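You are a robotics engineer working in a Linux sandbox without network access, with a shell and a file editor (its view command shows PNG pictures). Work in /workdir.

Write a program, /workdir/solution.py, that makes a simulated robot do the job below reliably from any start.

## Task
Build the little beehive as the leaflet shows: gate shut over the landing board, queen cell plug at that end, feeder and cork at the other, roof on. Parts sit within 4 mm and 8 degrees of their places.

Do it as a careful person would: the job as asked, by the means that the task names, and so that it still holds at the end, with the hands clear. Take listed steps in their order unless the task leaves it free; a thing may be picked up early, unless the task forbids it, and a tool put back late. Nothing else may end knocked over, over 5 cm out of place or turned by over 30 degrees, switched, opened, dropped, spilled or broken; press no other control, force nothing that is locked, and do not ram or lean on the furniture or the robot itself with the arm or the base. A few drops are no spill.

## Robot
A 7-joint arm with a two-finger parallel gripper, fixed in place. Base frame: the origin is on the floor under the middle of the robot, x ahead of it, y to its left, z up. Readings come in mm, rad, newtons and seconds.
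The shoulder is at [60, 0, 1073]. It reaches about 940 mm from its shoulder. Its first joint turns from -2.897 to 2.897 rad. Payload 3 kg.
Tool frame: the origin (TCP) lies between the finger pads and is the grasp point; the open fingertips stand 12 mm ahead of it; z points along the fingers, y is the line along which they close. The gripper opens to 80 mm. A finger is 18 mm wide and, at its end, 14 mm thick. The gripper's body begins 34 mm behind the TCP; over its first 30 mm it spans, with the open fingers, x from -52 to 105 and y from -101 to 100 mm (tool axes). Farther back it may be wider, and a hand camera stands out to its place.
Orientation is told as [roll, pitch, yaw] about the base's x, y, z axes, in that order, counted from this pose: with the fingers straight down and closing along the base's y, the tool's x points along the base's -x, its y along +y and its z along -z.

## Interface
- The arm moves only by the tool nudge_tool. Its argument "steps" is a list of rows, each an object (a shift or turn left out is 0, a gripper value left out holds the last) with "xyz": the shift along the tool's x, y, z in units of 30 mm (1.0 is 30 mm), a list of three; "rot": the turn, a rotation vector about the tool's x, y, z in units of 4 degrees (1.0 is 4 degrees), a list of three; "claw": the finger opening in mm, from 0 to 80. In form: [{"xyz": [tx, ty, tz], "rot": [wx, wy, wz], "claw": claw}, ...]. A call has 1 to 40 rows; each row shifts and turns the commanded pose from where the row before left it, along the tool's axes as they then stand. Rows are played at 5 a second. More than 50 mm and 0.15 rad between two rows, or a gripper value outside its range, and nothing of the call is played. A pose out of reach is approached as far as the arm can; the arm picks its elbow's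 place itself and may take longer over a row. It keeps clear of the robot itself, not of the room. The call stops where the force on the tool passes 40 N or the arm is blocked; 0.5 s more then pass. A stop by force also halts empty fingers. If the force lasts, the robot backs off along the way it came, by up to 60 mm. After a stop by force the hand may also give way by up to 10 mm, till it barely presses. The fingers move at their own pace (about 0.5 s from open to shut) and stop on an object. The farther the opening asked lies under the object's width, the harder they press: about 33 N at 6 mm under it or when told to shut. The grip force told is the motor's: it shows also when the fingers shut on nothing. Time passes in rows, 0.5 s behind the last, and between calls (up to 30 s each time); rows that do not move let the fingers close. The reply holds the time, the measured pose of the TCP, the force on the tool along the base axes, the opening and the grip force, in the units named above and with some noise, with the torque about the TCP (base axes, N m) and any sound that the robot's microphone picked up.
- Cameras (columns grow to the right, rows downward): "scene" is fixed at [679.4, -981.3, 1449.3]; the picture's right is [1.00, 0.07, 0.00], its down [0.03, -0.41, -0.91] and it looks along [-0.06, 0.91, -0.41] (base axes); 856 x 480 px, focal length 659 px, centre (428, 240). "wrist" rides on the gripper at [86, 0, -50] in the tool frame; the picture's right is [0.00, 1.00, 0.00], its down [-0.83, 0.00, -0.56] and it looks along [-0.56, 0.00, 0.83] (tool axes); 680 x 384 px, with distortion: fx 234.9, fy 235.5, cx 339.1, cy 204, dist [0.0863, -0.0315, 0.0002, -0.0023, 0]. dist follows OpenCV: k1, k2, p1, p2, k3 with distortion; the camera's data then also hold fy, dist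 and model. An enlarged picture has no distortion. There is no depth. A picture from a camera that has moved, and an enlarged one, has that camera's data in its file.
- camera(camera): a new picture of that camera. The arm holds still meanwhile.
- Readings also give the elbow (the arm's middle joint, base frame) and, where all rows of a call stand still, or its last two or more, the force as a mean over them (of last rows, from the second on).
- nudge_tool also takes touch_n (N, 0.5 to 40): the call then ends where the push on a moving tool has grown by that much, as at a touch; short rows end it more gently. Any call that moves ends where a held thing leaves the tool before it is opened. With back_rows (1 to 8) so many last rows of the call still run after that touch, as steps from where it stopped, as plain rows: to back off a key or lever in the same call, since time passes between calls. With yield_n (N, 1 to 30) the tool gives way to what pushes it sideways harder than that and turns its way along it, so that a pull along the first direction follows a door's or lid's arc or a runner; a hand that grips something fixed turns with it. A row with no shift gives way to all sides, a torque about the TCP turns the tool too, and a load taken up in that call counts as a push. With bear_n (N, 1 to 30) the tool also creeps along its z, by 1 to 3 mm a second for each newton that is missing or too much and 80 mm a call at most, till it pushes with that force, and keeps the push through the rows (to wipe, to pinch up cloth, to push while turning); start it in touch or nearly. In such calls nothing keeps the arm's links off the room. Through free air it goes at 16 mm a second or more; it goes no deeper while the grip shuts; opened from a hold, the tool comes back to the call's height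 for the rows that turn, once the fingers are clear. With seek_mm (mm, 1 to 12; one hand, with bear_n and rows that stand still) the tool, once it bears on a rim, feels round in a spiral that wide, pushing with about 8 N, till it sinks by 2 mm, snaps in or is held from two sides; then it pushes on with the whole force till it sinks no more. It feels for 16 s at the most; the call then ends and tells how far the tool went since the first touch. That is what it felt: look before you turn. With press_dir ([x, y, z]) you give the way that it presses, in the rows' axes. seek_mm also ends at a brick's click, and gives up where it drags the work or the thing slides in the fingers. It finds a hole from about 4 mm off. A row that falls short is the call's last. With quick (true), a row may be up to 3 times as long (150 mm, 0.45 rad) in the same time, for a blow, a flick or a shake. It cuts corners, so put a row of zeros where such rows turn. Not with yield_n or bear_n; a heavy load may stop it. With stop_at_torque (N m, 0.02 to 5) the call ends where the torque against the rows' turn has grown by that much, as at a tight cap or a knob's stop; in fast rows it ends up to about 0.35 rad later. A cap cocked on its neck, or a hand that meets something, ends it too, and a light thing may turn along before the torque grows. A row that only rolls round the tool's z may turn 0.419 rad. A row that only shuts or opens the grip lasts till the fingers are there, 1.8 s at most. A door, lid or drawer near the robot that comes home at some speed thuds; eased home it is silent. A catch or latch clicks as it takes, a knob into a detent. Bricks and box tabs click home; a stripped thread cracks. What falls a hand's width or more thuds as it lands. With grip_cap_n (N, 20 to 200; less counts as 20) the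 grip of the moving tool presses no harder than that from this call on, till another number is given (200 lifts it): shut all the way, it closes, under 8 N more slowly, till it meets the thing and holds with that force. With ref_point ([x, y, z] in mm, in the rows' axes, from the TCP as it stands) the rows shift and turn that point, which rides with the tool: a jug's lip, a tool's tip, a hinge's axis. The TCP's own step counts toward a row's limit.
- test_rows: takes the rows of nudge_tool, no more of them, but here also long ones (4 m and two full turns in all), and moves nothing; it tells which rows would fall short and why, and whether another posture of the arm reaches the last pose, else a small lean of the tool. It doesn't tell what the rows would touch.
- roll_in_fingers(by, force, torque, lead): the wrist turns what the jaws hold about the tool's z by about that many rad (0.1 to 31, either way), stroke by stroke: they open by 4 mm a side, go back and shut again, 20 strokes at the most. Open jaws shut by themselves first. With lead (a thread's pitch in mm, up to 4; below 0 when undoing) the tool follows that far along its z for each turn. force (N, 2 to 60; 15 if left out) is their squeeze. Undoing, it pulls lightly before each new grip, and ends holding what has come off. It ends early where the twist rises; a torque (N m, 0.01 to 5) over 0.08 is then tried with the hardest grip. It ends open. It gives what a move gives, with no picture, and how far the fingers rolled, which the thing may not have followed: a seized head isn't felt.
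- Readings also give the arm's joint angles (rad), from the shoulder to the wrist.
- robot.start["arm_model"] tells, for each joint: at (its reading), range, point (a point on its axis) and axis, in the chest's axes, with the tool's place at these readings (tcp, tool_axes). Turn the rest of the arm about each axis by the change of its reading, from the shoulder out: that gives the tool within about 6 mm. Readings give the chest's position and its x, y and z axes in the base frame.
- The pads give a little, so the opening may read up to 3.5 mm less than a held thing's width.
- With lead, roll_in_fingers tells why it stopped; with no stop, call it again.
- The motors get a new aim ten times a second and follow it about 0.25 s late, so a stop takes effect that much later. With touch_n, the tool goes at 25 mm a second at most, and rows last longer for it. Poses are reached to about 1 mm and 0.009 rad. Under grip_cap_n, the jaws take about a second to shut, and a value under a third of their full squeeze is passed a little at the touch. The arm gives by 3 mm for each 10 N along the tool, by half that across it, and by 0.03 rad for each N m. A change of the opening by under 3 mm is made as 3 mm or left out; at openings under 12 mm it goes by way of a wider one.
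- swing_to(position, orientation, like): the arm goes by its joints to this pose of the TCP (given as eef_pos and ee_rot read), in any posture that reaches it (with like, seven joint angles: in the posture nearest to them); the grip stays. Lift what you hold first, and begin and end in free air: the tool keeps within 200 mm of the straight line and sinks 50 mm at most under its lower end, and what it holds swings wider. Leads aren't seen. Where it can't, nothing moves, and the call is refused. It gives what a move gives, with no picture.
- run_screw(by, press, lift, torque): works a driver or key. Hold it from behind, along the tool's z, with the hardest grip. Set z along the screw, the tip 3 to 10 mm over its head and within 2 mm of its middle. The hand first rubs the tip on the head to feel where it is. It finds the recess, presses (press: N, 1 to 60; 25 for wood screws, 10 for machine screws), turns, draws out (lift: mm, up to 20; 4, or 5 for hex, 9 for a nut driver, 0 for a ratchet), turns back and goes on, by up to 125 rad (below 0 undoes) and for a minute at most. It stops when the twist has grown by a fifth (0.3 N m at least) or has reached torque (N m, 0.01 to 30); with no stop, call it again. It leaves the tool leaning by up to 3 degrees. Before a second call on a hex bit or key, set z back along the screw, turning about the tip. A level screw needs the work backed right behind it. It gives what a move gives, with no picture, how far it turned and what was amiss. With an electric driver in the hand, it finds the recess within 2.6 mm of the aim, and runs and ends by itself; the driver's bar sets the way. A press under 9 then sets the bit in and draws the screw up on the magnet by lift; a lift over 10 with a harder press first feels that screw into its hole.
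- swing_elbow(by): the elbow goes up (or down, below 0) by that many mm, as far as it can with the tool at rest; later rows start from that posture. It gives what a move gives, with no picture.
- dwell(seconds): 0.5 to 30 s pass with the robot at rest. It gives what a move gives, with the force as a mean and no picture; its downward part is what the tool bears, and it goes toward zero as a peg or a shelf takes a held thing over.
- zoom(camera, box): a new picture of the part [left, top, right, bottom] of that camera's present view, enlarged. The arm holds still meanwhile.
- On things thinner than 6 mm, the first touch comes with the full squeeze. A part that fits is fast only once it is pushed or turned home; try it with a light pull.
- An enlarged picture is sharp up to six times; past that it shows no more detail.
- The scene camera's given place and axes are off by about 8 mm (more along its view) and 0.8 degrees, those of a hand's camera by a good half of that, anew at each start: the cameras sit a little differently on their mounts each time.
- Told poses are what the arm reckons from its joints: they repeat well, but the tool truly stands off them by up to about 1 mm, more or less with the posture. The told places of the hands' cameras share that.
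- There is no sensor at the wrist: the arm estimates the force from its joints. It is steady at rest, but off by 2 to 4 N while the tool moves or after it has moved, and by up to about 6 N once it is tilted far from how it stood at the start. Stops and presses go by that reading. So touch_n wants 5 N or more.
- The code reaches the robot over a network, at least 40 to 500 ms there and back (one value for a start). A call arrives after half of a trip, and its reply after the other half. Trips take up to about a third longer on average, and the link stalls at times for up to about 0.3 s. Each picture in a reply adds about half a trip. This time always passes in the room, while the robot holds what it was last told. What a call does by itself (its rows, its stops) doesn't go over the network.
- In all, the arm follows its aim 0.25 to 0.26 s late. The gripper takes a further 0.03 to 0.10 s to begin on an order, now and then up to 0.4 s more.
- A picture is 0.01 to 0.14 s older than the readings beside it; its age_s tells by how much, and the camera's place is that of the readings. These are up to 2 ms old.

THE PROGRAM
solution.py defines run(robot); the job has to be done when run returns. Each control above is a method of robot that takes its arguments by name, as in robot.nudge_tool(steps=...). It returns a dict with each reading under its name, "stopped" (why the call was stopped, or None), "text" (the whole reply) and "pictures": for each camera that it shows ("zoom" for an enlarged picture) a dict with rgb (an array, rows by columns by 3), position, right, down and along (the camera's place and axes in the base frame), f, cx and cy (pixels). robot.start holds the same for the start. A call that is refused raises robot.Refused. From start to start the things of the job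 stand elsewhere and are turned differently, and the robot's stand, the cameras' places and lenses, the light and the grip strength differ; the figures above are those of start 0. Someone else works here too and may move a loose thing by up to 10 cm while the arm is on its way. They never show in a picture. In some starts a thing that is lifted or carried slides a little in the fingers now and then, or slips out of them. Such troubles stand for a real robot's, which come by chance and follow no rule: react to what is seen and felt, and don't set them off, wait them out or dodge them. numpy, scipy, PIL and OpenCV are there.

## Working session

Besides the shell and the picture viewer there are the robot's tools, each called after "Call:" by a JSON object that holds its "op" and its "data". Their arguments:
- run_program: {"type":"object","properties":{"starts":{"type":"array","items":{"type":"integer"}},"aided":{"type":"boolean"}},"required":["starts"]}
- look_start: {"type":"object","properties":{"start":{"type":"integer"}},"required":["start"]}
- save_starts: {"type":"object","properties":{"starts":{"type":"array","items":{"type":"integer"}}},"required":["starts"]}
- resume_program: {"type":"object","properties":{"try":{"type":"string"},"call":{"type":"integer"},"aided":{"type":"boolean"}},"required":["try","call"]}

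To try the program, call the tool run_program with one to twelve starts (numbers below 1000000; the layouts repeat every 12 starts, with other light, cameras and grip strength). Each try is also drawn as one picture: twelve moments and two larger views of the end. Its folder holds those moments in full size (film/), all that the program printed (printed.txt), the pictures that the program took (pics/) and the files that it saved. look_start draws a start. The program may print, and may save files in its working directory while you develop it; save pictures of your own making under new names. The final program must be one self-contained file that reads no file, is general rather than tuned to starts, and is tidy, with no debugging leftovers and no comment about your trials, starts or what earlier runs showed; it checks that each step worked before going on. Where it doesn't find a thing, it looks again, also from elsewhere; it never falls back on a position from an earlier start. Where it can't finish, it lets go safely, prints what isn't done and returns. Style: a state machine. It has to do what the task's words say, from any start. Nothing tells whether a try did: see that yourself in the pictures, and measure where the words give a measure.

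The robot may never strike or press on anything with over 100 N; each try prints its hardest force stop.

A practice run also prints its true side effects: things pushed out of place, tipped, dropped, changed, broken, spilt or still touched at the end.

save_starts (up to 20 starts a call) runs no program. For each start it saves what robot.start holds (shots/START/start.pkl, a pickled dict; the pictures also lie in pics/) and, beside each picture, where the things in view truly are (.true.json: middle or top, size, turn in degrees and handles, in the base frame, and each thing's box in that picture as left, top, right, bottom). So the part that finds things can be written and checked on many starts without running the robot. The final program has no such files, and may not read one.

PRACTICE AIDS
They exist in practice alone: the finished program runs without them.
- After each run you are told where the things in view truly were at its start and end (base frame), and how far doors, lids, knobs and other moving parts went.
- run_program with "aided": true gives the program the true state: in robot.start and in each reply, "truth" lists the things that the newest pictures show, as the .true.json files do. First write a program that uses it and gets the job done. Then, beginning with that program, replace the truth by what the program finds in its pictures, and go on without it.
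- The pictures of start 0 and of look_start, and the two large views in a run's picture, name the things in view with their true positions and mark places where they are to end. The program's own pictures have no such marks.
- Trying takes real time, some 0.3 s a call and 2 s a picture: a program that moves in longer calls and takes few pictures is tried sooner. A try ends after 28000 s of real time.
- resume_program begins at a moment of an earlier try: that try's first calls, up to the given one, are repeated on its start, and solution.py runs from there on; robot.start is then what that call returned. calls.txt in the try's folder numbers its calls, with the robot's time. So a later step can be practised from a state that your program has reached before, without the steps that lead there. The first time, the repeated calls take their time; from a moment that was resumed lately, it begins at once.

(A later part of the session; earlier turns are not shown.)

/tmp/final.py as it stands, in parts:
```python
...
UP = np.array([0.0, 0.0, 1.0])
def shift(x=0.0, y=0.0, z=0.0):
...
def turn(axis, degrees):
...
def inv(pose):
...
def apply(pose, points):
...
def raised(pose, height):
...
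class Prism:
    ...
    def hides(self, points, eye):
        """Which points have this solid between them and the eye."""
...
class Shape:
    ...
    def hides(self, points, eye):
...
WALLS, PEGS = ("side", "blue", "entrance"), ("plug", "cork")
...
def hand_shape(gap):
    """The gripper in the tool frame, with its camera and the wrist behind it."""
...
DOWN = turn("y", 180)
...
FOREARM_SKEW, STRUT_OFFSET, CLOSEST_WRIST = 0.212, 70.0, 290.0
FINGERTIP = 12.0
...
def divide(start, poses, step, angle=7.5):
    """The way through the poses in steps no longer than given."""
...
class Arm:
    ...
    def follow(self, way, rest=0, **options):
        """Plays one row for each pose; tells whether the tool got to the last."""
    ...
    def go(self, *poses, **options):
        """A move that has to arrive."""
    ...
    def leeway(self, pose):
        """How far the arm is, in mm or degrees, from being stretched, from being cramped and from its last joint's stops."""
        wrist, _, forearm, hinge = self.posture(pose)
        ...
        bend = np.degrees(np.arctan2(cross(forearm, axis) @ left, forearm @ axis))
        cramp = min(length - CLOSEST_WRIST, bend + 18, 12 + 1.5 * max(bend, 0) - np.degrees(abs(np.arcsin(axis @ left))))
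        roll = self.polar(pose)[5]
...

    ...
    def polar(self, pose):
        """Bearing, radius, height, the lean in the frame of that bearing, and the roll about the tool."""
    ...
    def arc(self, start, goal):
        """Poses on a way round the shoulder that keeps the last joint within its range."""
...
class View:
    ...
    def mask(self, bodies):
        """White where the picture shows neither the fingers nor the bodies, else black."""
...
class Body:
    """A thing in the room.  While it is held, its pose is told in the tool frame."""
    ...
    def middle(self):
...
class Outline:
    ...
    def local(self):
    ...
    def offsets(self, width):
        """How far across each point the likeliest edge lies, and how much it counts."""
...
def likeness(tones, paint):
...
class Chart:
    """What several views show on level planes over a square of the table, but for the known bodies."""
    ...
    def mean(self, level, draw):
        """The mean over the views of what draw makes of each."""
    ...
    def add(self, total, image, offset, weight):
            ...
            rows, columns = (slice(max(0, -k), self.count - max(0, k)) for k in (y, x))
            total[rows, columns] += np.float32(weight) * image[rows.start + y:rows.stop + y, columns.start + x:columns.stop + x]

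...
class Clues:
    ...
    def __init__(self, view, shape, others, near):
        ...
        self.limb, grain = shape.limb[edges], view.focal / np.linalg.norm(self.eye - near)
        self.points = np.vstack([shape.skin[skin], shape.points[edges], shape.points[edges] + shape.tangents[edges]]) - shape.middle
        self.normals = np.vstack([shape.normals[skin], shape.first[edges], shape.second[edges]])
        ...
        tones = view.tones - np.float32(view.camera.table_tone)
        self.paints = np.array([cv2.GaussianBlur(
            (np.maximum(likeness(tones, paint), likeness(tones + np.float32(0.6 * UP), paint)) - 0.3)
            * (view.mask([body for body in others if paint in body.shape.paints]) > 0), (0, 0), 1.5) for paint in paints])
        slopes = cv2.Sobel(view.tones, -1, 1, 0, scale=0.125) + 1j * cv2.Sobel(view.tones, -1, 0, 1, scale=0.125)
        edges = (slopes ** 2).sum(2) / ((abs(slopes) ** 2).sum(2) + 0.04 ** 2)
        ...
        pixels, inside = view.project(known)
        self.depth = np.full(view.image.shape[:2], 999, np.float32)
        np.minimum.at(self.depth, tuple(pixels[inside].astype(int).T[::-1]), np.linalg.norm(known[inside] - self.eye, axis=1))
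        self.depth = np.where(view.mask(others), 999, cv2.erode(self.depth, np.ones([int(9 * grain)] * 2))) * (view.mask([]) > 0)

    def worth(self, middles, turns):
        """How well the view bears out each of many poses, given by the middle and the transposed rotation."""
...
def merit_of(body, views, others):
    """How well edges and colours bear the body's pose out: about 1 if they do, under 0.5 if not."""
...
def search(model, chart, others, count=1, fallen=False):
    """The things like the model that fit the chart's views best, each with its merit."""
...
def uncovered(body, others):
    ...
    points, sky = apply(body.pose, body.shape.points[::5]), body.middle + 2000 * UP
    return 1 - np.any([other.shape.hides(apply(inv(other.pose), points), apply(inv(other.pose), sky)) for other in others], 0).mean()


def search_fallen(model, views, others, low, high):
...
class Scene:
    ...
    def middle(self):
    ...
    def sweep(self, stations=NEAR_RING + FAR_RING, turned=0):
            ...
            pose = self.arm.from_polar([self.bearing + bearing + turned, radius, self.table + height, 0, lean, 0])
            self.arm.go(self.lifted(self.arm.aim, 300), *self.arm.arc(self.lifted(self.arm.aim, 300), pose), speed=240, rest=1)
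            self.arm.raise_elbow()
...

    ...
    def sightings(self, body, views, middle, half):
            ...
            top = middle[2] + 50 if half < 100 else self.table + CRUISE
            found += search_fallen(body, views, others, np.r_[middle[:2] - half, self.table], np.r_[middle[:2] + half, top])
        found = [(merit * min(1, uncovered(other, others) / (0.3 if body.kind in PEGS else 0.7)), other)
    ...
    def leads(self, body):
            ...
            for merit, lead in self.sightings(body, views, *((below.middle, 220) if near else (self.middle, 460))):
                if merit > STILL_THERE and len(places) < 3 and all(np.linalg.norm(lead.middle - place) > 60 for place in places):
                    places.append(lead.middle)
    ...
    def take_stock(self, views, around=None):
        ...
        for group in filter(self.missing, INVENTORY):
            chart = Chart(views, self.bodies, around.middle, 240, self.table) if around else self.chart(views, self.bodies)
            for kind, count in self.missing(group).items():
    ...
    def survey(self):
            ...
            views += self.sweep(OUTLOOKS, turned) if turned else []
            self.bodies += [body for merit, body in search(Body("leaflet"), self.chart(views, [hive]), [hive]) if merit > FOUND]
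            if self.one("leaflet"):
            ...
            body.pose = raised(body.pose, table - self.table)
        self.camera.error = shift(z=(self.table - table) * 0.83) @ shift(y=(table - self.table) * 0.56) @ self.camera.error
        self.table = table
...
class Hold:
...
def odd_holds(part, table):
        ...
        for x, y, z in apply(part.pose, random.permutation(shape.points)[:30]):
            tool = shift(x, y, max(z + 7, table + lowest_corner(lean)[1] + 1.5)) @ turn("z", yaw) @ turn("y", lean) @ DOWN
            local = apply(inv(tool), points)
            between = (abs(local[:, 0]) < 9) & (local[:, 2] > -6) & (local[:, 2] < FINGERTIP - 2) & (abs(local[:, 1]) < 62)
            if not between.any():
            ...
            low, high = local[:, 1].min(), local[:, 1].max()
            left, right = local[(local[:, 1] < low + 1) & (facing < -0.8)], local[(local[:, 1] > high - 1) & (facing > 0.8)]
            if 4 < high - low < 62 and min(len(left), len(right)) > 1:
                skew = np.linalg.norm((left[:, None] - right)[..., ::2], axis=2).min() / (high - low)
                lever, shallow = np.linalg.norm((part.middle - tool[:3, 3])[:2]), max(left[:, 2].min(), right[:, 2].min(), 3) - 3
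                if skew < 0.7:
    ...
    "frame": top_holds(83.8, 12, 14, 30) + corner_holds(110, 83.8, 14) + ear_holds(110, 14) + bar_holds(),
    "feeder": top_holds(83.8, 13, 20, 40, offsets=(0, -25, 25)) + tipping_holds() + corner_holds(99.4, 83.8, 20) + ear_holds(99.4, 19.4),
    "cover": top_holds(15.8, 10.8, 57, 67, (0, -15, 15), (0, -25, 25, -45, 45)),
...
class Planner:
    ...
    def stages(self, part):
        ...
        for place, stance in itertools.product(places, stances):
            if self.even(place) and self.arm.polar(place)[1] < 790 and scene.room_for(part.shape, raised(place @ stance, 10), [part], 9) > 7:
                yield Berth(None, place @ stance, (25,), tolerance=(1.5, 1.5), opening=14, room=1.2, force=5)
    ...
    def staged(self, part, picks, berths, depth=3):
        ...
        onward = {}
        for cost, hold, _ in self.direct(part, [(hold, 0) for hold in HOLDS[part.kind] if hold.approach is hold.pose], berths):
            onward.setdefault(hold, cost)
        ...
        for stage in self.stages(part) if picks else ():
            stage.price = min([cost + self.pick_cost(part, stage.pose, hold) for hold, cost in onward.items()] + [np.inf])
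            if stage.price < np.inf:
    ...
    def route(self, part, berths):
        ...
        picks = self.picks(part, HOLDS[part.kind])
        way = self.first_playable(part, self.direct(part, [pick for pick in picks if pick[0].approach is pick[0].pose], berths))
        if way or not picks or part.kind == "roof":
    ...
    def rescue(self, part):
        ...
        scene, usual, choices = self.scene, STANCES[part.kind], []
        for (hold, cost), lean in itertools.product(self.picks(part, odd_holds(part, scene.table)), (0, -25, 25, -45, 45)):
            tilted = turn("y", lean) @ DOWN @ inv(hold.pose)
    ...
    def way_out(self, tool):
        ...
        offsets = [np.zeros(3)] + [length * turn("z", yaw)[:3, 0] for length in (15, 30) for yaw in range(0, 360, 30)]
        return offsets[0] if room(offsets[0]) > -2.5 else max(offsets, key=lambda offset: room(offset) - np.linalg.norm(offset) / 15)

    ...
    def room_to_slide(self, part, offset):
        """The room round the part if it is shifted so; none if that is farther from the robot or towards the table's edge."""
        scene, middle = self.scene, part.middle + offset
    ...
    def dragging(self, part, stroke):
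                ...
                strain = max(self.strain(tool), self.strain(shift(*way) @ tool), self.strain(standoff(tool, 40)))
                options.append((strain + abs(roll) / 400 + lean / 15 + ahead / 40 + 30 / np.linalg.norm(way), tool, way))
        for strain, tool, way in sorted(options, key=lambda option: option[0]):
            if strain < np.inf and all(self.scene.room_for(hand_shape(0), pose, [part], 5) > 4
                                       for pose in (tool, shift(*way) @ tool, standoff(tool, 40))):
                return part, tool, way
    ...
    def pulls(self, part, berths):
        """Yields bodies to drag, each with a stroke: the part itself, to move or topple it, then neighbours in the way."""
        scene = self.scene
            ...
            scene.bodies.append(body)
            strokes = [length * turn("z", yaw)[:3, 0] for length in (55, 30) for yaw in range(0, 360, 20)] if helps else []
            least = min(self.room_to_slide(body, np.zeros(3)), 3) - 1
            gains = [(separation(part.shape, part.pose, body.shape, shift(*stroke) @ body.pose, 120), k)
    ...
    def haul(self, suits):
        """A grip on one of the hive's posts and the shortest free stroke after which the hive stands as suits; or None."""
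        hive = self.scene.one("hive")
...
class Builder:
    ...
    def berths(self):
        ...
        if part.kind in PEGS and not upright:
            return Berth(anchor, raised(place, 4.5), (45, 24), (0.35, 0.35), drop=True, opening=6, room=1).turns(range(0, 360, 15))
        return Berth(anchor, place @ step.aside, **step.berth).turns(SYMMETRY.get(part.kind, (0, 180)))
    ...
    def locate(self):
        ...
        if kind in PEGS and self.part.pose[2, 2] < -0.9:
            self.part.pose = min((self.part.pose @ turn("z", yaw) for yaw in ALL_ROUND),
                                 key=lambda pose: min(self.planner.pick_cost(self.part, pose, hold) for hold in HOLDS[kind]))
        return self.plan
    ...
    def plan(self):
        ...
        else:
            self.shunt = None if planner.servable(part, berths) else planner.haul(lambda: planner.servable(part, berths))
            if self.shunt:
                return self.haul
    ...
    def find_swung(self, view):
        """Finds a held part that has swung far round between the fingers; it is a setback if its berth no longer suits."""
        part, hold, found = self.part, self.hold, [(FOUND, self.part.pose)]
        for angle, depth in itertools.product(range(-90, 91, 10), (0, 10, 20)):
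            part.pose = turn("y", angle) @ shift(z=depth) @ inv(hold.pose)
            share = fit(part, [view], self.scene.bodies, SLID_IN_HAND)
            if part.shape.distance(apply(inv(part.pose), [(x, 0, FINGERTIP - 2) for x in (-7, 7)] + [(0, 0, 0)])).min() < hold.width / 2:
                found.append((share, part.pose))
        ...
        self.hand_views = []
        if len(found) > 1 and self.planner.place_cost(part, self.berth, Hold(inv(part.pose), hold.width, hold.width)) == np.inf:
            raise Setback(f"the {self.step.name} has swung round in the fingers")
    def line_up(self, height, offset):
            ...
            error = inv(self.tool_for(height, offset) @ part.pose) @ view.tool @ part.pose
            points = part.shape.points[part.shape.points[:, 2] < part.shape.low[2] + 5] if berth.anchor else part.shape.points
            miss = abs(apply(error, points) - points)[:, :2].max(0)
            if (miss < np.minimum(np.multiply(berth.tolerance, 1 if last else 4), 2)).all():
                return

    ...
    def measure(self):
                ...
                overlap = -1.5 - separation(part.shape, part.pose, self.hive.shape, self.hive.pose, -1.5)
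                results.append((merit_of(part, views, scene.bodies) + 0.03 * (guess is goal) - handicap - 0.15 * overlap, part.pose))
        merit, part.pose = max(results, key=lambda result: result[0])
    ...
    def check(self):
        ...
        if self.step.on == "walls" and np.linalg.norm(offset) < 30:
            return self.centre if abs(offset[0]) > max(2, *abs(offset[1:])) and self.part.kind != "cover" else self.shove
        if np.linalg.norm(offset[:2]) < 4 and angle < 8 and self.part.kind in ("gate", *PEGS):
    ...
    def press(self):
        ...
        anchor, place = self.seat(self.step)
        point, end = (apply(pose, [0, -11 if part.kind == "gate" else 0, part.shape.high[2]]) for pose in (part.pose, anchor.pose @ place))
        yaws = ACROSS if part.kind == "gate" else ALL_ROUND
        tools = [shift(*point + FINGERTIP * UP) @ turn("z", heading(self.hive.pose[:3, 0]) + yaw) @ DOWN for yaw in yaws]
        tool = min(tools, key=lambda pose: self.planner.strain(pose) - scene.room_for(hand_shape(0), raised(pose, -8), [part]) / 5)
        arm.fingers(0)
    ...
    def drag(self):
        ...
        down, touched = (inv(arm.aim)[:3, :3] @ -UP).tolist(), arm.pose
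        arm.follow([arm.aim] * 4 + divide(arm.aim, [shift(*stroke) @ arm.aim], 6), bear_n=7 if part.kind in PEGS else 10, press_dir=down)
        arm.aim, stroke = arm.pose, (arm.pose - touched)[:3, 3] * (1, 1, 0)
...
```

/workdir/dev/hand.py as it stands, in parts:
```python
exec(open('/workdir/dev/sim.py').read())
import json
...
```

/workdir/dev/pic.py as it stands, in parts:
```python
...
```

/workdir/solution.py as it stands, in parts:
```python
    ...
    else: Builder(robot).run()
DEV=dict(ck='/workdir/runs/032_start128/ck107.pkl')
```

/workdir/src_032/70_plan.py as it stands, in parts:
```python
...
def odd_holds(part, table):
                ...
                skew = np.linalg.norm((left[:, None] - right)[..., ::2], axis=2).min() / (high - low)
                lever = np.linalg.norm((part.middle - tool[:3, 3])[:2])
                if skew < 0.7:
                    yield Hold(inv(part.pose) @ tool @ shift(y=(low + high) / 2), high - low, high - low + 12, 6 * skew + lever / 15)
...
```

```bash
cd /workdir; cat > dev/wrap.py <<'EOF'
# wraps lines over 120 columns inside their brackets (AST unchanged); prints those it cannot
import glob, io, tokenize, ast
for f in sorted(glob.glob('/workdir/src/*.py')):
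    src=open(f).read(); before=ast.dump(ast.parse(src)); lines=src.split('\n'); cands={}; stack=[]; prev=None
    for t in tokenize.generate_tokens(io.StringIO(src).readline):
        row=t.start[0]-1
        if stack and prev and prev.end[0]==t.start[0] and t.start[1]>prev.end[1]:
            rank={'for':0,'if':1.5,'else':2.5,'and':2,'or':2,'+':3,'-':3.5,'*':4,'@':4}.get(t.string, None) if prev.string!=',' else 1
            if rank is not None and prev.string not in ('=','(','[','if','else','and','or','+','-','*','@','<','>','in','=='):
                cands.setdefault(row,[]).append((len(stack),rank,t.start[1],stack[-1]))
        if t.type==tokenize.OP and t.string in '([{': stack.append((row,t.start[1]+1, lines[row][t.start[1]+1:].strip()==''))
        if t.type==tokenize.OP and t.string in ')]}': stack.pop()
        prev=t
    for k,l in enumerate(lines):
        if len(l)>120 and not l.strip().startswith('log('):
            ok=[(d*2.2+r-c/200,c,(len(l)-len(l.lstrip())+4 if s[2] else s[1])) for d,r,c,s in cands.get(k,[]) if c<=121]
            ok=[o for o in ok if o[2]+len(l)-o[1]<=120 and o[2]<o[1]-8 and not (o[2]==len(l)-len(l.lstrip())+4 and l.lstrip().startswith('"'))]
            if ok:
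                _,c,ind=min(ok); lines[k]=l[:c].rstrip()+'\n'+' '*ind+l[c:]; print(lines[k])
            else: print('!!',f[-12:],k+1,l.strip()[:50])
    new='\n'.join(lines); assert ast.dump(ast.parse(new))==before; open(f,'w').write(new)
EOF
cat > /tmp/e2.py <<'EOF'
import sys; sys.path.insert(0,'/workdir/dev'); from ed import sub
sub('30_', '"""How far the arm is, in mm or degrees, from being stretched, from being cramped and from its last joint\'s stops."""', '"""How far the arm is, in mm or degrees, from being stretched, from being cramped and from its roll\'s stops."""')
sub('70_', '"""The room round the part if it is shifted so; none if that is farther from the robot or towards the table\'s edge."""', '"""The room round the part if it is shifted so; none if that is away from the robot or off the kit\'s area."""')
sub('70_', '"""Yields bodies to drag, each with a stroke: the part itself, to move or topple it, then neighbours in the way."""', '"""Yields bodies to drag, each with a stroke: the part, to move or topple it, then neighbours in the way."""')
sub('70_', '"""A grip on one of the hive\'s posts and the shortest free stroke after which the hive stands as suits; or None."""', '"""A grip on a post of the hive and the shortest free stroke after which the hive stands as suits; or None."""')
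sub('80_', '"""Finds a held part that has swung far round between the fingers; it is a setback if its berth no longer suits."""', '"""Finds a held part that has swung far round in the fingers; it is a setback if its berth no longer suits."""')
sub('30_', "cramp = min(length - CLOSEST_WRIST, bend + 18, 12 + 1.5 * max(bend, 0) - np.degrees(abs(np.arcsin(axis @ left))))", "sideways = np.degrees(abs(np.arcsin(axis @ left)))\n        cramp = min(length - CLOSEST_WRIST, bend + 18, 12 + 1.5 * max(bend, 0) - sideways)")
sub('50_', "total[rows, columns] += np.float32(weight) * image[rows.start + y:rows.stop + y, columns.start + x:columns.stop + x]", "shifted = image[rows.start + y:rows.stop + y, columns.start + x:columns.stop + x]\n            total[rows, columns] += np.float32(weight) * shifted")
sub('50_', """        self.points = np.vstack([shape.skin[skin], shape.points[edges], shape.points[edges] + shape.tangents[edges]]) - shape.middle""", """        points = shape.skin[skin], shape.points[edges], shape.points[edges] + shape.tangents[edges]
        self.points = np.vstack(points) - shape.middle""")
sub('50_', """        self.paints = np.array([cv2.GaussianBlur(
            (np.maximum(likeness(tones, paint), likeness(tones + np.float32(0.6 * UP), paint)) - 0.3)
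            * (view.mask([body for body in others if paint in body.shape.paints]) > 0), (0, 0), 1.5) for paint in paints])
""", """        maps = [(np.maximum(likeness(tones, paint), likeness(tones + np.float32(0.6 * UP), paint)) - 0.3)
                * (view.mask([body for body in others if paint in body.shape.paints]) > 0) for paint in paints]
        self.paints = np.array([cv2.GaussianBlur(image, (0, 0), 1.5) for image in maps])
""")
sub('50_', """        self.depth = np.full(view.image.shape[:2], 999, np.float32)
        np.minimum.at(self.depth, tuple(pixels[inside].astype(int).T[::-1]), np.linalg.norm(known[inside] - self.eye, axis=1))
        self.depth = np.where(view.mask(others), 999, cv2.erode(self.depth, np.ones([int(9 * grain)] * 2))) * (view.mask([]) > 0)
""", """        depth = np.full(view.image.shape[:2], 999, np.float32)
        np.minimum.at(depth, tuple(pixels[inside].astype(int).T[::-1]), np.linalg.norm(known[inside] - self.eye, axis=1))
        depth = cv2.erode(depth, np.ones([int(9 * grain)] * 2))
        self.depth = np.where(view.mask(others), 999, depth) * (view.mask([]) > 0)
""")
sub('50_', """    return 1 - np.any([other.shape.hides(apply(inv(other.pose), points), apply(inv(other.pose), sky)) for other in others], 0).mean()""", """    covered = [other.shape.hides(apply(inv(other.pose), points), apply(inv(other.pose), sky)) for other in others]
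    return 1 - np.any(covered, axis=0).mean()""")
sub('60_', """            self.arm.go(self.lifted(self.arm.aim, 300), *self.arm.arc(self.lifted(self.arm.aim, 300), pose), speed=240, rest=1)""", """            high = self.lifted(self.arm.aim, 300)
            self.arm.go(high, *self.arm.arc(high, pose), speed=240, rest=1)""")
sub('60_', """            found += search_fallen(body, views, others, np.r_[middle[:2] - half, self.table], np.r_[middle[:2] + half, top])""", """            low, high = np.r_[middle[:2] - half, self.table], np.r_[middle[:2] + half, top]
            found += search_fallen(body, views, others, low, high)""")
sub('60_', """                if merit > STILL_THERE and len(places) < 3 and all(np.linalg.norm(lead.middle - place) > 60 for place in places):""", """                new = all(np.linalg.norm(lead.middle - place) > 60 for place in places)
                if new and merit > STILL_THERE and len(places) < 3:""")
sub('60_', """            chart = Chart(views, self.bodies, around.middle, 240, self.table) if around else self.chart(views, self.bodies)""", """            middle, half = (around.middle, 240) if around else (self.middle, 520)
            chart = Chart(views, self.bodies, middle, half, self.table)""")
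sub('60_', """            self.bodies += [body for merit, body in search(Body("leaflet"), self.chart(views, [hive]), [hive]) if merit > FOUND]""", """            found = search(Body("leaflet"), self.chart(views, [hive]), [hive])
            self.bodies += [body for merit, body in found if merit > FOUND]""")
sub('60_', """        self.camera.error = shift(z=(self.table - table) * 0.83) @ shift(y=(table - self.table) * 0.56) @ self.camera.error""", """        self.camera.error = shift(*(table - self.table) * np.array([0, 0.56, -0.83])) @ self.camera.error""")
sub('70_', """            tool = shift(x, y, max(z + 7, table + lowest_corner(lean)[1] + 1.5)) @ turn("z", yaw) @ turn("y", lean) @ DOWN""", """            height = max(z + 7, table + lowest_corner(lean)[1] + 1.5)
            tool = shift(x, y, height) @ turn("z", yaw) @ turn("y", lean) @ DOWN""")
sub('70_', """            between = (abs(local[:, 0]) < 9) & (local[:, 2] > -6) & (local[:, 2] < FINGERTIP - 2) & (abs(local[:, 1]) < 62)""", """            between = ((local > (-9, -62, -6)) & (local < (9, 62, FINGERTIP - 2))).all(1)""")
sub('70_', """            left, right = local[(local[:, 1] < low + 1) & (facing < -0.8)], local[(local[:, 1] > high - 1) & (facing > 0.8)]""", """            left = local[(local[:, 1] < low + 1) & (facing < -0.8)]
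            right = local[(local[:, 1] > high - 1) & (facing > 0.8)]""")
sub('70_', """                lever, shallow = np.linalg.norm((part.middle - tool[:3, 3])[:2]), max(left[:, 2].min(), right[:, 2].min(), 3) - 3""", """                lever = np.linalg.norm((part.middle - tool[:3, 3])[:2])
                shallow = max(left[:, 2].min(), right[:, 2].min(), 3) - 3""")
sub('70_', """    "feeder": top_holds(83.8, 13, 20, 40, offsets=(0, -25, 25)) + tipping_holds() + corner_holds(99.4, 83.8, 20) + ear_holds(99.4, 19.4),""", """    "feeder": (top_holds(83.8, 13, 20, 40, offsets=(0, -25, 25)) + tipping_holds()
               + corner_holds(99.4, 83.8, 20) + ear_holds(99.4, 19.4)),""")
sub('70_', """            if self.even(place) and self.arm.polar(place)[1] < 790 and scene.room_for(part.shape, raised(place @ stance, 10), [part], 9) > 7:""", """            usable = self.even(place) and self.arm.polar(place)[1] < 790
            if usable and scene.room_for(part.shape, raised(place @ stance, 10), [part], 9) > 7:""")
sub('70_', """        for cost, hold, _ in self.direct(part, [(hold, 0) for hold in HOLDS[part.kind] if hold.approach is hold.pose], berths):""", """        steady = [(hold, 0) for hold in HOLDS[part.kind] if hold.approach is hold.pose]
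        for cost, hold, _ in self.direct(part, steady, berths):""")
sub('70_', """            stage.price = min([cost + self.pick_cost(part, stage.pose, hold) for hold, cost in onward.items()] + [np.inf])""", """            costs = [cost + self.pick_cost(part, stage.pose, hold) for hold, cost in onward.items()]
            stage.price = min(costs, default=np.inf)""")
sub('70_', """        way = self.first_playable(part, self.direct(part, [pick for pick in picks if pick[0].approach is pick[0].pose], berths))""", """        steady = [(hold, cost) for hold, cost in picks if hold.approach is hold.pose]
        way = self.first_playable(part, self.direct(part, steady, berths))""")
sub('70_', """        for (hold, cost), lean in itertools.product(self.picks(part, odd_holds(part, scene.table)), (0, -25, 25, -45, 45)):""", """        picks = self.picks(part, odd_holds(part, scene.table))
        for (hold, cost), lean in itertools.product(picks, (0, -25, 25, -45, 45)):""")
sub('70_', """        return offsets[0] if room(offsets[0]) > -2.5 else max(offsets, key=lambda offset: room(offset) - np.linalg.norm(offset) / 15)""", """        if room(offsets[0]) > -2.5:
            return offsets[0]
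        return max(offsets, key=lambda offset: room(offset) - np.linalg.norm(offset) / 15)""")
sub('70_', """                options.append((strain + abs(roll) / 400 + lean / 15 + ahead / 40 + 30 / np.linalg.norm(way), tool, way))""", """                cost = strain + abs(roll) / 400 + lean / 15 + ahead / 40 + 30 / np.linalg.norm(way)
                options.append((cost, tool, way))""")
sub('70_', """        for strain, tool, way in sorted(options, key=lambda option: option[0]):
            if strain < np.inf and all(self.scene.room_for(hand_shape(0), pose, [part], 5) > 4
                                       for pose in""", """        for cost, tool, way in sorted(options, key=lambda option: option[0]):
            if cost < np.inf and all(self.scene.room_for(hand_shape(0), pose, [part], 5) > 4
                                     for pose in""")
sub('70_', """            strokes = [length * turn("z", yaw)[:3, 0] for length in (55, 30) for yaw in range(0, 360, 20)] if helps else []
""", """            if not helps:
                continue
            strokes = [length * turn("z", yaw)[:3, 0] for length in (55, 30) for yaw in range(0, 360, 20)]
""")
sub('80_', """            return Berth(anchor, raised(place, 4.5), (45, 24), (0.35, 0.35), drop=True, opening=6, room=1).turns(range(0, 360, 15))""", """            berth = Berth(anchor, raised(place, 4.5), (45, 24), (0.35, 0.35), drop=True, opening=6, room=1)
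            return berth.turns(range(0, 360, 15))""")
sub('80_', """            self.part.pose = min((self.part.pose @ turn("z", yaw) for yaw in ALL_ROUND),
                                 key=lambda pose: min(self.planner.pick_cost(self.part, pose, hold) for hold in HOLDS[kind]))""", """            spun = [self.part.pose @ turn("z", yaw) for yaw in ALL_ROUND]
            costs = [min(self.planner.pick_cost(self.part, pose, hold) for hold in HOLDS[kind]) for pose in spun]
            self.part.pose = spun[np.argmin(costs)]""")
sub('80_', """            self.shunt = None if planner.servable(part, berths) else planner.haul(lambda: planner.servable(part, berths))
""", """            servable = functools.partial(planner.servable, part, berths)
            self.shunt = None if servable() else planner.haul(servable)
""")
sub('80_', """        part, hold, found = self.part, self.hold, [(FOUND, self.part.pose)]
""", """        part, hold, found = self.part, self.hold, [(FOUND, self.part.pose)]
        pads = [(-7, 0, FINGERTIP - 2), (7, 0, FINGERTIP - 2), (0, 0, 0)]
""")
sub('80_', """apply(inv(part.pose), [(x, 0, FINGERTIP - 2) for x in (-7, 7)] + [(0, 0, 0)])).min()""", """apply(inv(part.pose), pads)).min()""")
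sub('80_', """        if len(found) > 1 and self.planner.place_cost(part, self.berth, Hold(inv(part.pose), hold.width, hold.width)) == np.inf:""", """        swung = Hold(inv(part.pose), hold.width, hold.width)
        if len(found) > 1 and self.planner.place_cost(part, self.berth, swung) == np.inf:""")
sub('80_', """            points = part.shape.points[part.shape.points[:, 2] < part.shape.low[2] + 5] if berth.anchor else part.shape.points
""", """            points = part.shape.points
            if berth.anchor:
                points = points[points[:, 2] < part.shape.low[2] + 5]
""")
sub('80_', """                results.append((merit_of(part, views, scene.bodies) + 0.03 * (guess is goal) - handicap - 0.15 * overlap, part.pose))""", """                merit = merit_of(part, views, scene.bodies) + 0.03 * (guess is goal) - handicap - 0.15 * overlap
                results.append((merit, part.pose))""")
sub('80_', """            return self.centre if abs(offset[0]) > max(2, *abs(offset[1:])) and self.part.kind != "cover" else self.shove""", """            sticks_out = abs(offset[0]) > max(2, *abs(offset[1:])) and self.part.kind != "cover"
            return self.centre if sticks_out else self.shove""")
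sub('80_', """        point, end = (apply(pose, [0, -11 if part.kind == "gate" else 0, part.shape.high[2]]) for pose in (part.pose, anchor.pose @ place))""", """        top = 0, -11 if part.kind == "gate" else 0, part.shape.high[2]
        point, end = apply(part.pose, top), apply(anchor.pose @ place, top)""")
sub('80_', """        tool = min(tools, key=lambda pose: self.planner.strain(pose) - scene.room_for(hand_shape(0), raised(pose, -8), [part]) / 5)""", """        rooms = [scene.room_for(hand_shape(0), raised(pose, -8), [part]) for pose in tools]
        tool = tools[np.argmin([self.planner.strain(pose) - room / 5 for pose, room in zip(tools, rooms)])]""")
sub('80_', """        arm.follow([arm.aim] * 4 + divide(arm.aim, [shift(*stroke) @ arm.aim], 6), bear_n=7 if part.kind in PEGS else 10, press_dir=down)""", """        way = [arm.aim] * 4 + divide(arm.aim, [shift(*stroke) @ arm.aim], 6)
        arm.follow(way, bear_n=7 if part.kind in PEGS else 10, press_dir=down)""")
EOF
python3 /tmp/e2.py && python3 dev/wrap.py; ./mkfinal /tmp/final.py
```

```text
    "cork": Shape(turned([(20.2, 0), (21, 10), (18, 14)]) + turned([(9.2, -8), (11, -5.5), (11, 0)]), "cork",
                  spacing=1.5),
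RESTS["gate"] += [laid("gate", "x", 100), laid("gate", "x", -90), np.eye(4),
                  *(laid("gate", "x", 90, 57 * a) for a in SIGNS)]
                self.aim = min(divide(start, part, 0.25, 1),
                               key=lambda pose: np.linalg.norm(pose[:3, 3] - self.pose[:3, 3]))
        return cv2.warpPerspective(image, matrix, (self.count, self.count),
                                   flags=cv2.INTER_LINEAR | cv2.WARP_INVERSE_MAP)
        np.minimum.at(depth, tuple(pixels[inside].astype(int).T[::-1]),
                      np.linalg.norm(known[inside] - self.eye, axis=1))
        feet = np.vstack([apply(body.pose, body.shape.points)
                          for body in self.bodies if body.kind not in ("gate", "plug")])
        holds += [Hold(shift(z=80) @ turn("x", 90 * face) @ hold.pose, 8, 22, 8)
                  for hold in pinches(point, 8, 22, tilt=side * lean)]
                    yield Berth(None, place, (30,), (3, 2), force=5, seated=9,
                                search=[(0, y) for y in (0, 4, -4, 8, -8)])
                 if 500 < np.hypot(*(spot - self.arm.shoulder)[:2]) < 750
                 and np.linalg.norm((spot - part.middle)[:2]) > 50]
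            return min(self.scene.room_for(shape, pose, limit=0) for step in steps
                       for shape, pose in self.scene.carried(shift(*step) @ tool))
            yield from ((part, stroke)
                        for stroke in strokes if min(self.room_to_slide(part, stroke * k) for k in (0.4, 0.8)) > 0)
        return any(self.place_cost(part, berth, hold) < np.inf for hold in HOLDS[part.kind] if hold.cost < 4
                   for berth in berths)
    Step("gate", "gate", "entrance wall", shift(y=-8.65),
         dict(tolerance=(0.4, 1.2), drop=True, room=0.5, force=5, slant=-0.14),
    Step("feeder", "feeder", "walls", shift(0, 45, 38), dict(LOOSE, stops=(95, 8), drop=True, slant=0.08),
         shift(0, -11, 17.5)),
    Step("first cover", "cover", "walls", shift(0, -29.9, 116), dict(LOOSE, stops=(55, 8), drop=True),
         shift(0, 17, 4.5)),
    "second cover": [shift(0, y + 28 * side, 8) @ turn("x", -18 * side) @ shift(0, -28 * side, -8)
                     for y, side in ((-4, 1), (3, -1))],
        tools = [shift(*point + FINGERTIP * UP) @ turn("z", heading(self.hive.pose[:3, 0]) + yaw) @ DOWN
                 for yaw in yaws]
undefined: set()
unused defs: []
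unused attrs: set()
unused globals: set()
2551 lines; longest 120 ; over 120: 0
```

```bash
cd /workdir; mkdir -p /tmp/old; cp /tmp/dry??.txt /tmp/old/; ./mk "dict()"; ./dryall; echo; for n in 00 01 02 03 04 05 06 07 08 09 10 11; do diff <(sed -E 's/[0-9.]+ ?s\b//g' /tmp/old/dry$n.txt) <(sed -E 's/[0-9.]+ ?s\b//g' /tmp/dry$n.txt) | wc -l; done | tr '\n' ' '; cat dev/hand.py; sed -n 1,30p dev/sim.py
```

```text
2628 solution.py
00:11  roof | 01:10  roof | 02:12  roof | 03:10  roof | 04:12  roof | 05:11  roof | 06:10  roof | 07:12  roof | 08:11  roof | 09:14  roof | 10:12  roof | 11:13  roof | 
0 0 0 0 0 0 0 0 0 0 0 0 exec(open('/workdir/dev/sim.py').read())
import json
from PIL import Image
from pic import pic
def view_at(b,run,call,gap):
    f=pic(run,call);d=json.load(open(f[:-3]+'json'));d['rgb']=np.array(Image.open(f).convert('RGB'))
    return View(d,b.scene.camera,gap)
def last_ck(run,call):
    d=glob.glob('/workdir/runs/%s*'%run)[0]
    return max((f for f in glob.glob(d+'/ck*.pkl') if int(f.split('ck')[-1][:-4])<=call),key=lambda f:int(f.split('ck')[-1][:-4]))
# dev: offline planner harness:  exec(open('dev/sim.py').read()); b=offline('runs/x/ck150.pkl')
import sys,glob,os,pickle,time; sys.path.insert(0,'/workdir/dev')
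from mont import mont
os.chdir('/tmp')
for _f in sorted(glob.glob('/workdir/src/*.py'))+['/workdir/dev/devtail.py']: exec(compile(open(_f).read(),_f,'exec'))
DEV={}
def log(*a): print(*a)
class Fake:
    class Refused(Exception): pass
    def __init__(s):
        s.start=pickle.load(open('/workdir/shots/0/start.pkl','rb'))
    def dwell(s,**k): return {k:v for k,v in s.start.items() if k not in('pictures',)}
    def test_rows(s,**k): return {}
def offline(path): return restore(Fake(),os.path.join('/workdir',path))
def why(b,part,berths):
    P=b.planner
    for h in HOLDS[part.kind]:
        tool=part.pose@h.approach;hand=hand_shape(round(h.opening))
        print(six(h.approach).round(),'pick %.1f'%P.pick_cost(part,part.pose,h),'strain %.1f'%P.strain(tool),'low %.1f'%(apply(tool,hand.points)[:,2].min()-b.scene.table),'room %.1f'%b.scene.room_for(hand,tool,[part]),
          'self %.1f'%min(separation(hand,standoff(tool,d),part.shape,part.pose,9) for d in (0,15,40)),'place',np.round([P.place_cost(part,x,h) for x in berths[:4]],1),b.arm.polar(tool).round(1))
def topview(b,extra=(),k=0.9,size=(760,900)):
    R=turn('z',-heading(b.hive.middle-b.arm.shoulder));im=np.full((size[0],size[1],3),255,'u1')
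    def px(p): q=apply(R,np.atleast_2d(p)-b.arm.shoulder);return np.c_[size[1]/2-q[:,1]*k,size[0]-(q[:,0]-280)*k].astype(np.int32)
    for shape,pose,col,name in [(x.shape,x.pose,(0,0,0) if x.kind!='rack' else (180,180,180),x.kind) for x in b.scene.bodies]+list(extra):
        for so in shape.solids:
            c=apply(pose,[(x,y,z) for x,y in so.outline for z in(so.bottom,so.top)]);cv2.polylines(im,[cv2.convexHull(px(c))],True,col,1)
    cv2.polylines(im,[px(np.c_[b.scene.ground[:,0],np.zeros(len(b.scene.ground))])],True,(0,200,0),1)
    return im
```

```bash
cd /workdir; cat > /tmp/t1.py <<'EOF'
import sys
code=open('/workdir/dev/sim.py').read().replace('/workdir/src/','/workdir/%s/'%sys.argv[1])
exec(code); exec(open('/workdir/dev/hand.py').read().split('\n',1)[1])
b=offline('runs/032_start128/ck107.pkl'); sc=b.scene
calls=[int(l.split()[0]) for l in open('/workdir/runs/032_start128/calls.txt') if 'zoom' in l and 116<int(l.split()[0])<=129]
views=[view_at(b,'032_start128',c,80) for c in calls]
body=[x for x in sc.every('side') if x not in b.built.values()][0]
print([(round(m,3),f.middle.round(1)) for m,f in sc.sightings(body,views,body.middle,55)[:4]])
plug=sc.one('plug'); hs=list(odd_holds(plug,sc.table)); print(len(hs),sum(h.cost for h in hs))
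r=b.planner.rescue(plug); print(six(r[0].pose),six(r[1].pose))
print(b.planner.haul(lambda: b.hive.middle[0]<650)[1])
EOF
python3 /tmp/t1.py src_033; python3 /tmp/t1.py src
```

```text
[(1.214, array([469. , 456.4, 789.1])), (np.float64(0.73), array([468.8, 456.2, 810.3])), (np.float64(0.685), array([464.1, 460.7, 798.9])), (np.float64(0.605), array([458.8, 464.7, 816.7]))]
6371 26793.75577099888
[  1.85   4.25  -3.98  75.26  59.01 -59.01] [644.27 262.92 750.09  16.87 118.6  118.6 ]
[-42.43 -42.43   0.  ]
[(1.214, array([469. , 456.4, 789.1])), (np.float64(0.73), array([468.8, 456.2, 810.3])), (np.float64(0.685), array([464.1, 460.7, 798.9])), (np.float64(0.605), array([458.8, 464.7, 816.7]))]
6371 26793.75577099888
[  1.85   4.25  -3.98  75.26  59.01 -59.01] [644.27 262.92 750.09  16.87 118.6  118.6 ]
[-42.43 -42.43   0.  ]
```

```bash
cd /workdir; ./mkfinal; cp -r src src_034; cp solution.py /workdir/final_034.py
```

```text
undefined: set()
unused defs: []
unused attrs: set()
unused globals: set()
2551 lines; longest 120 ; over 120: 0
```

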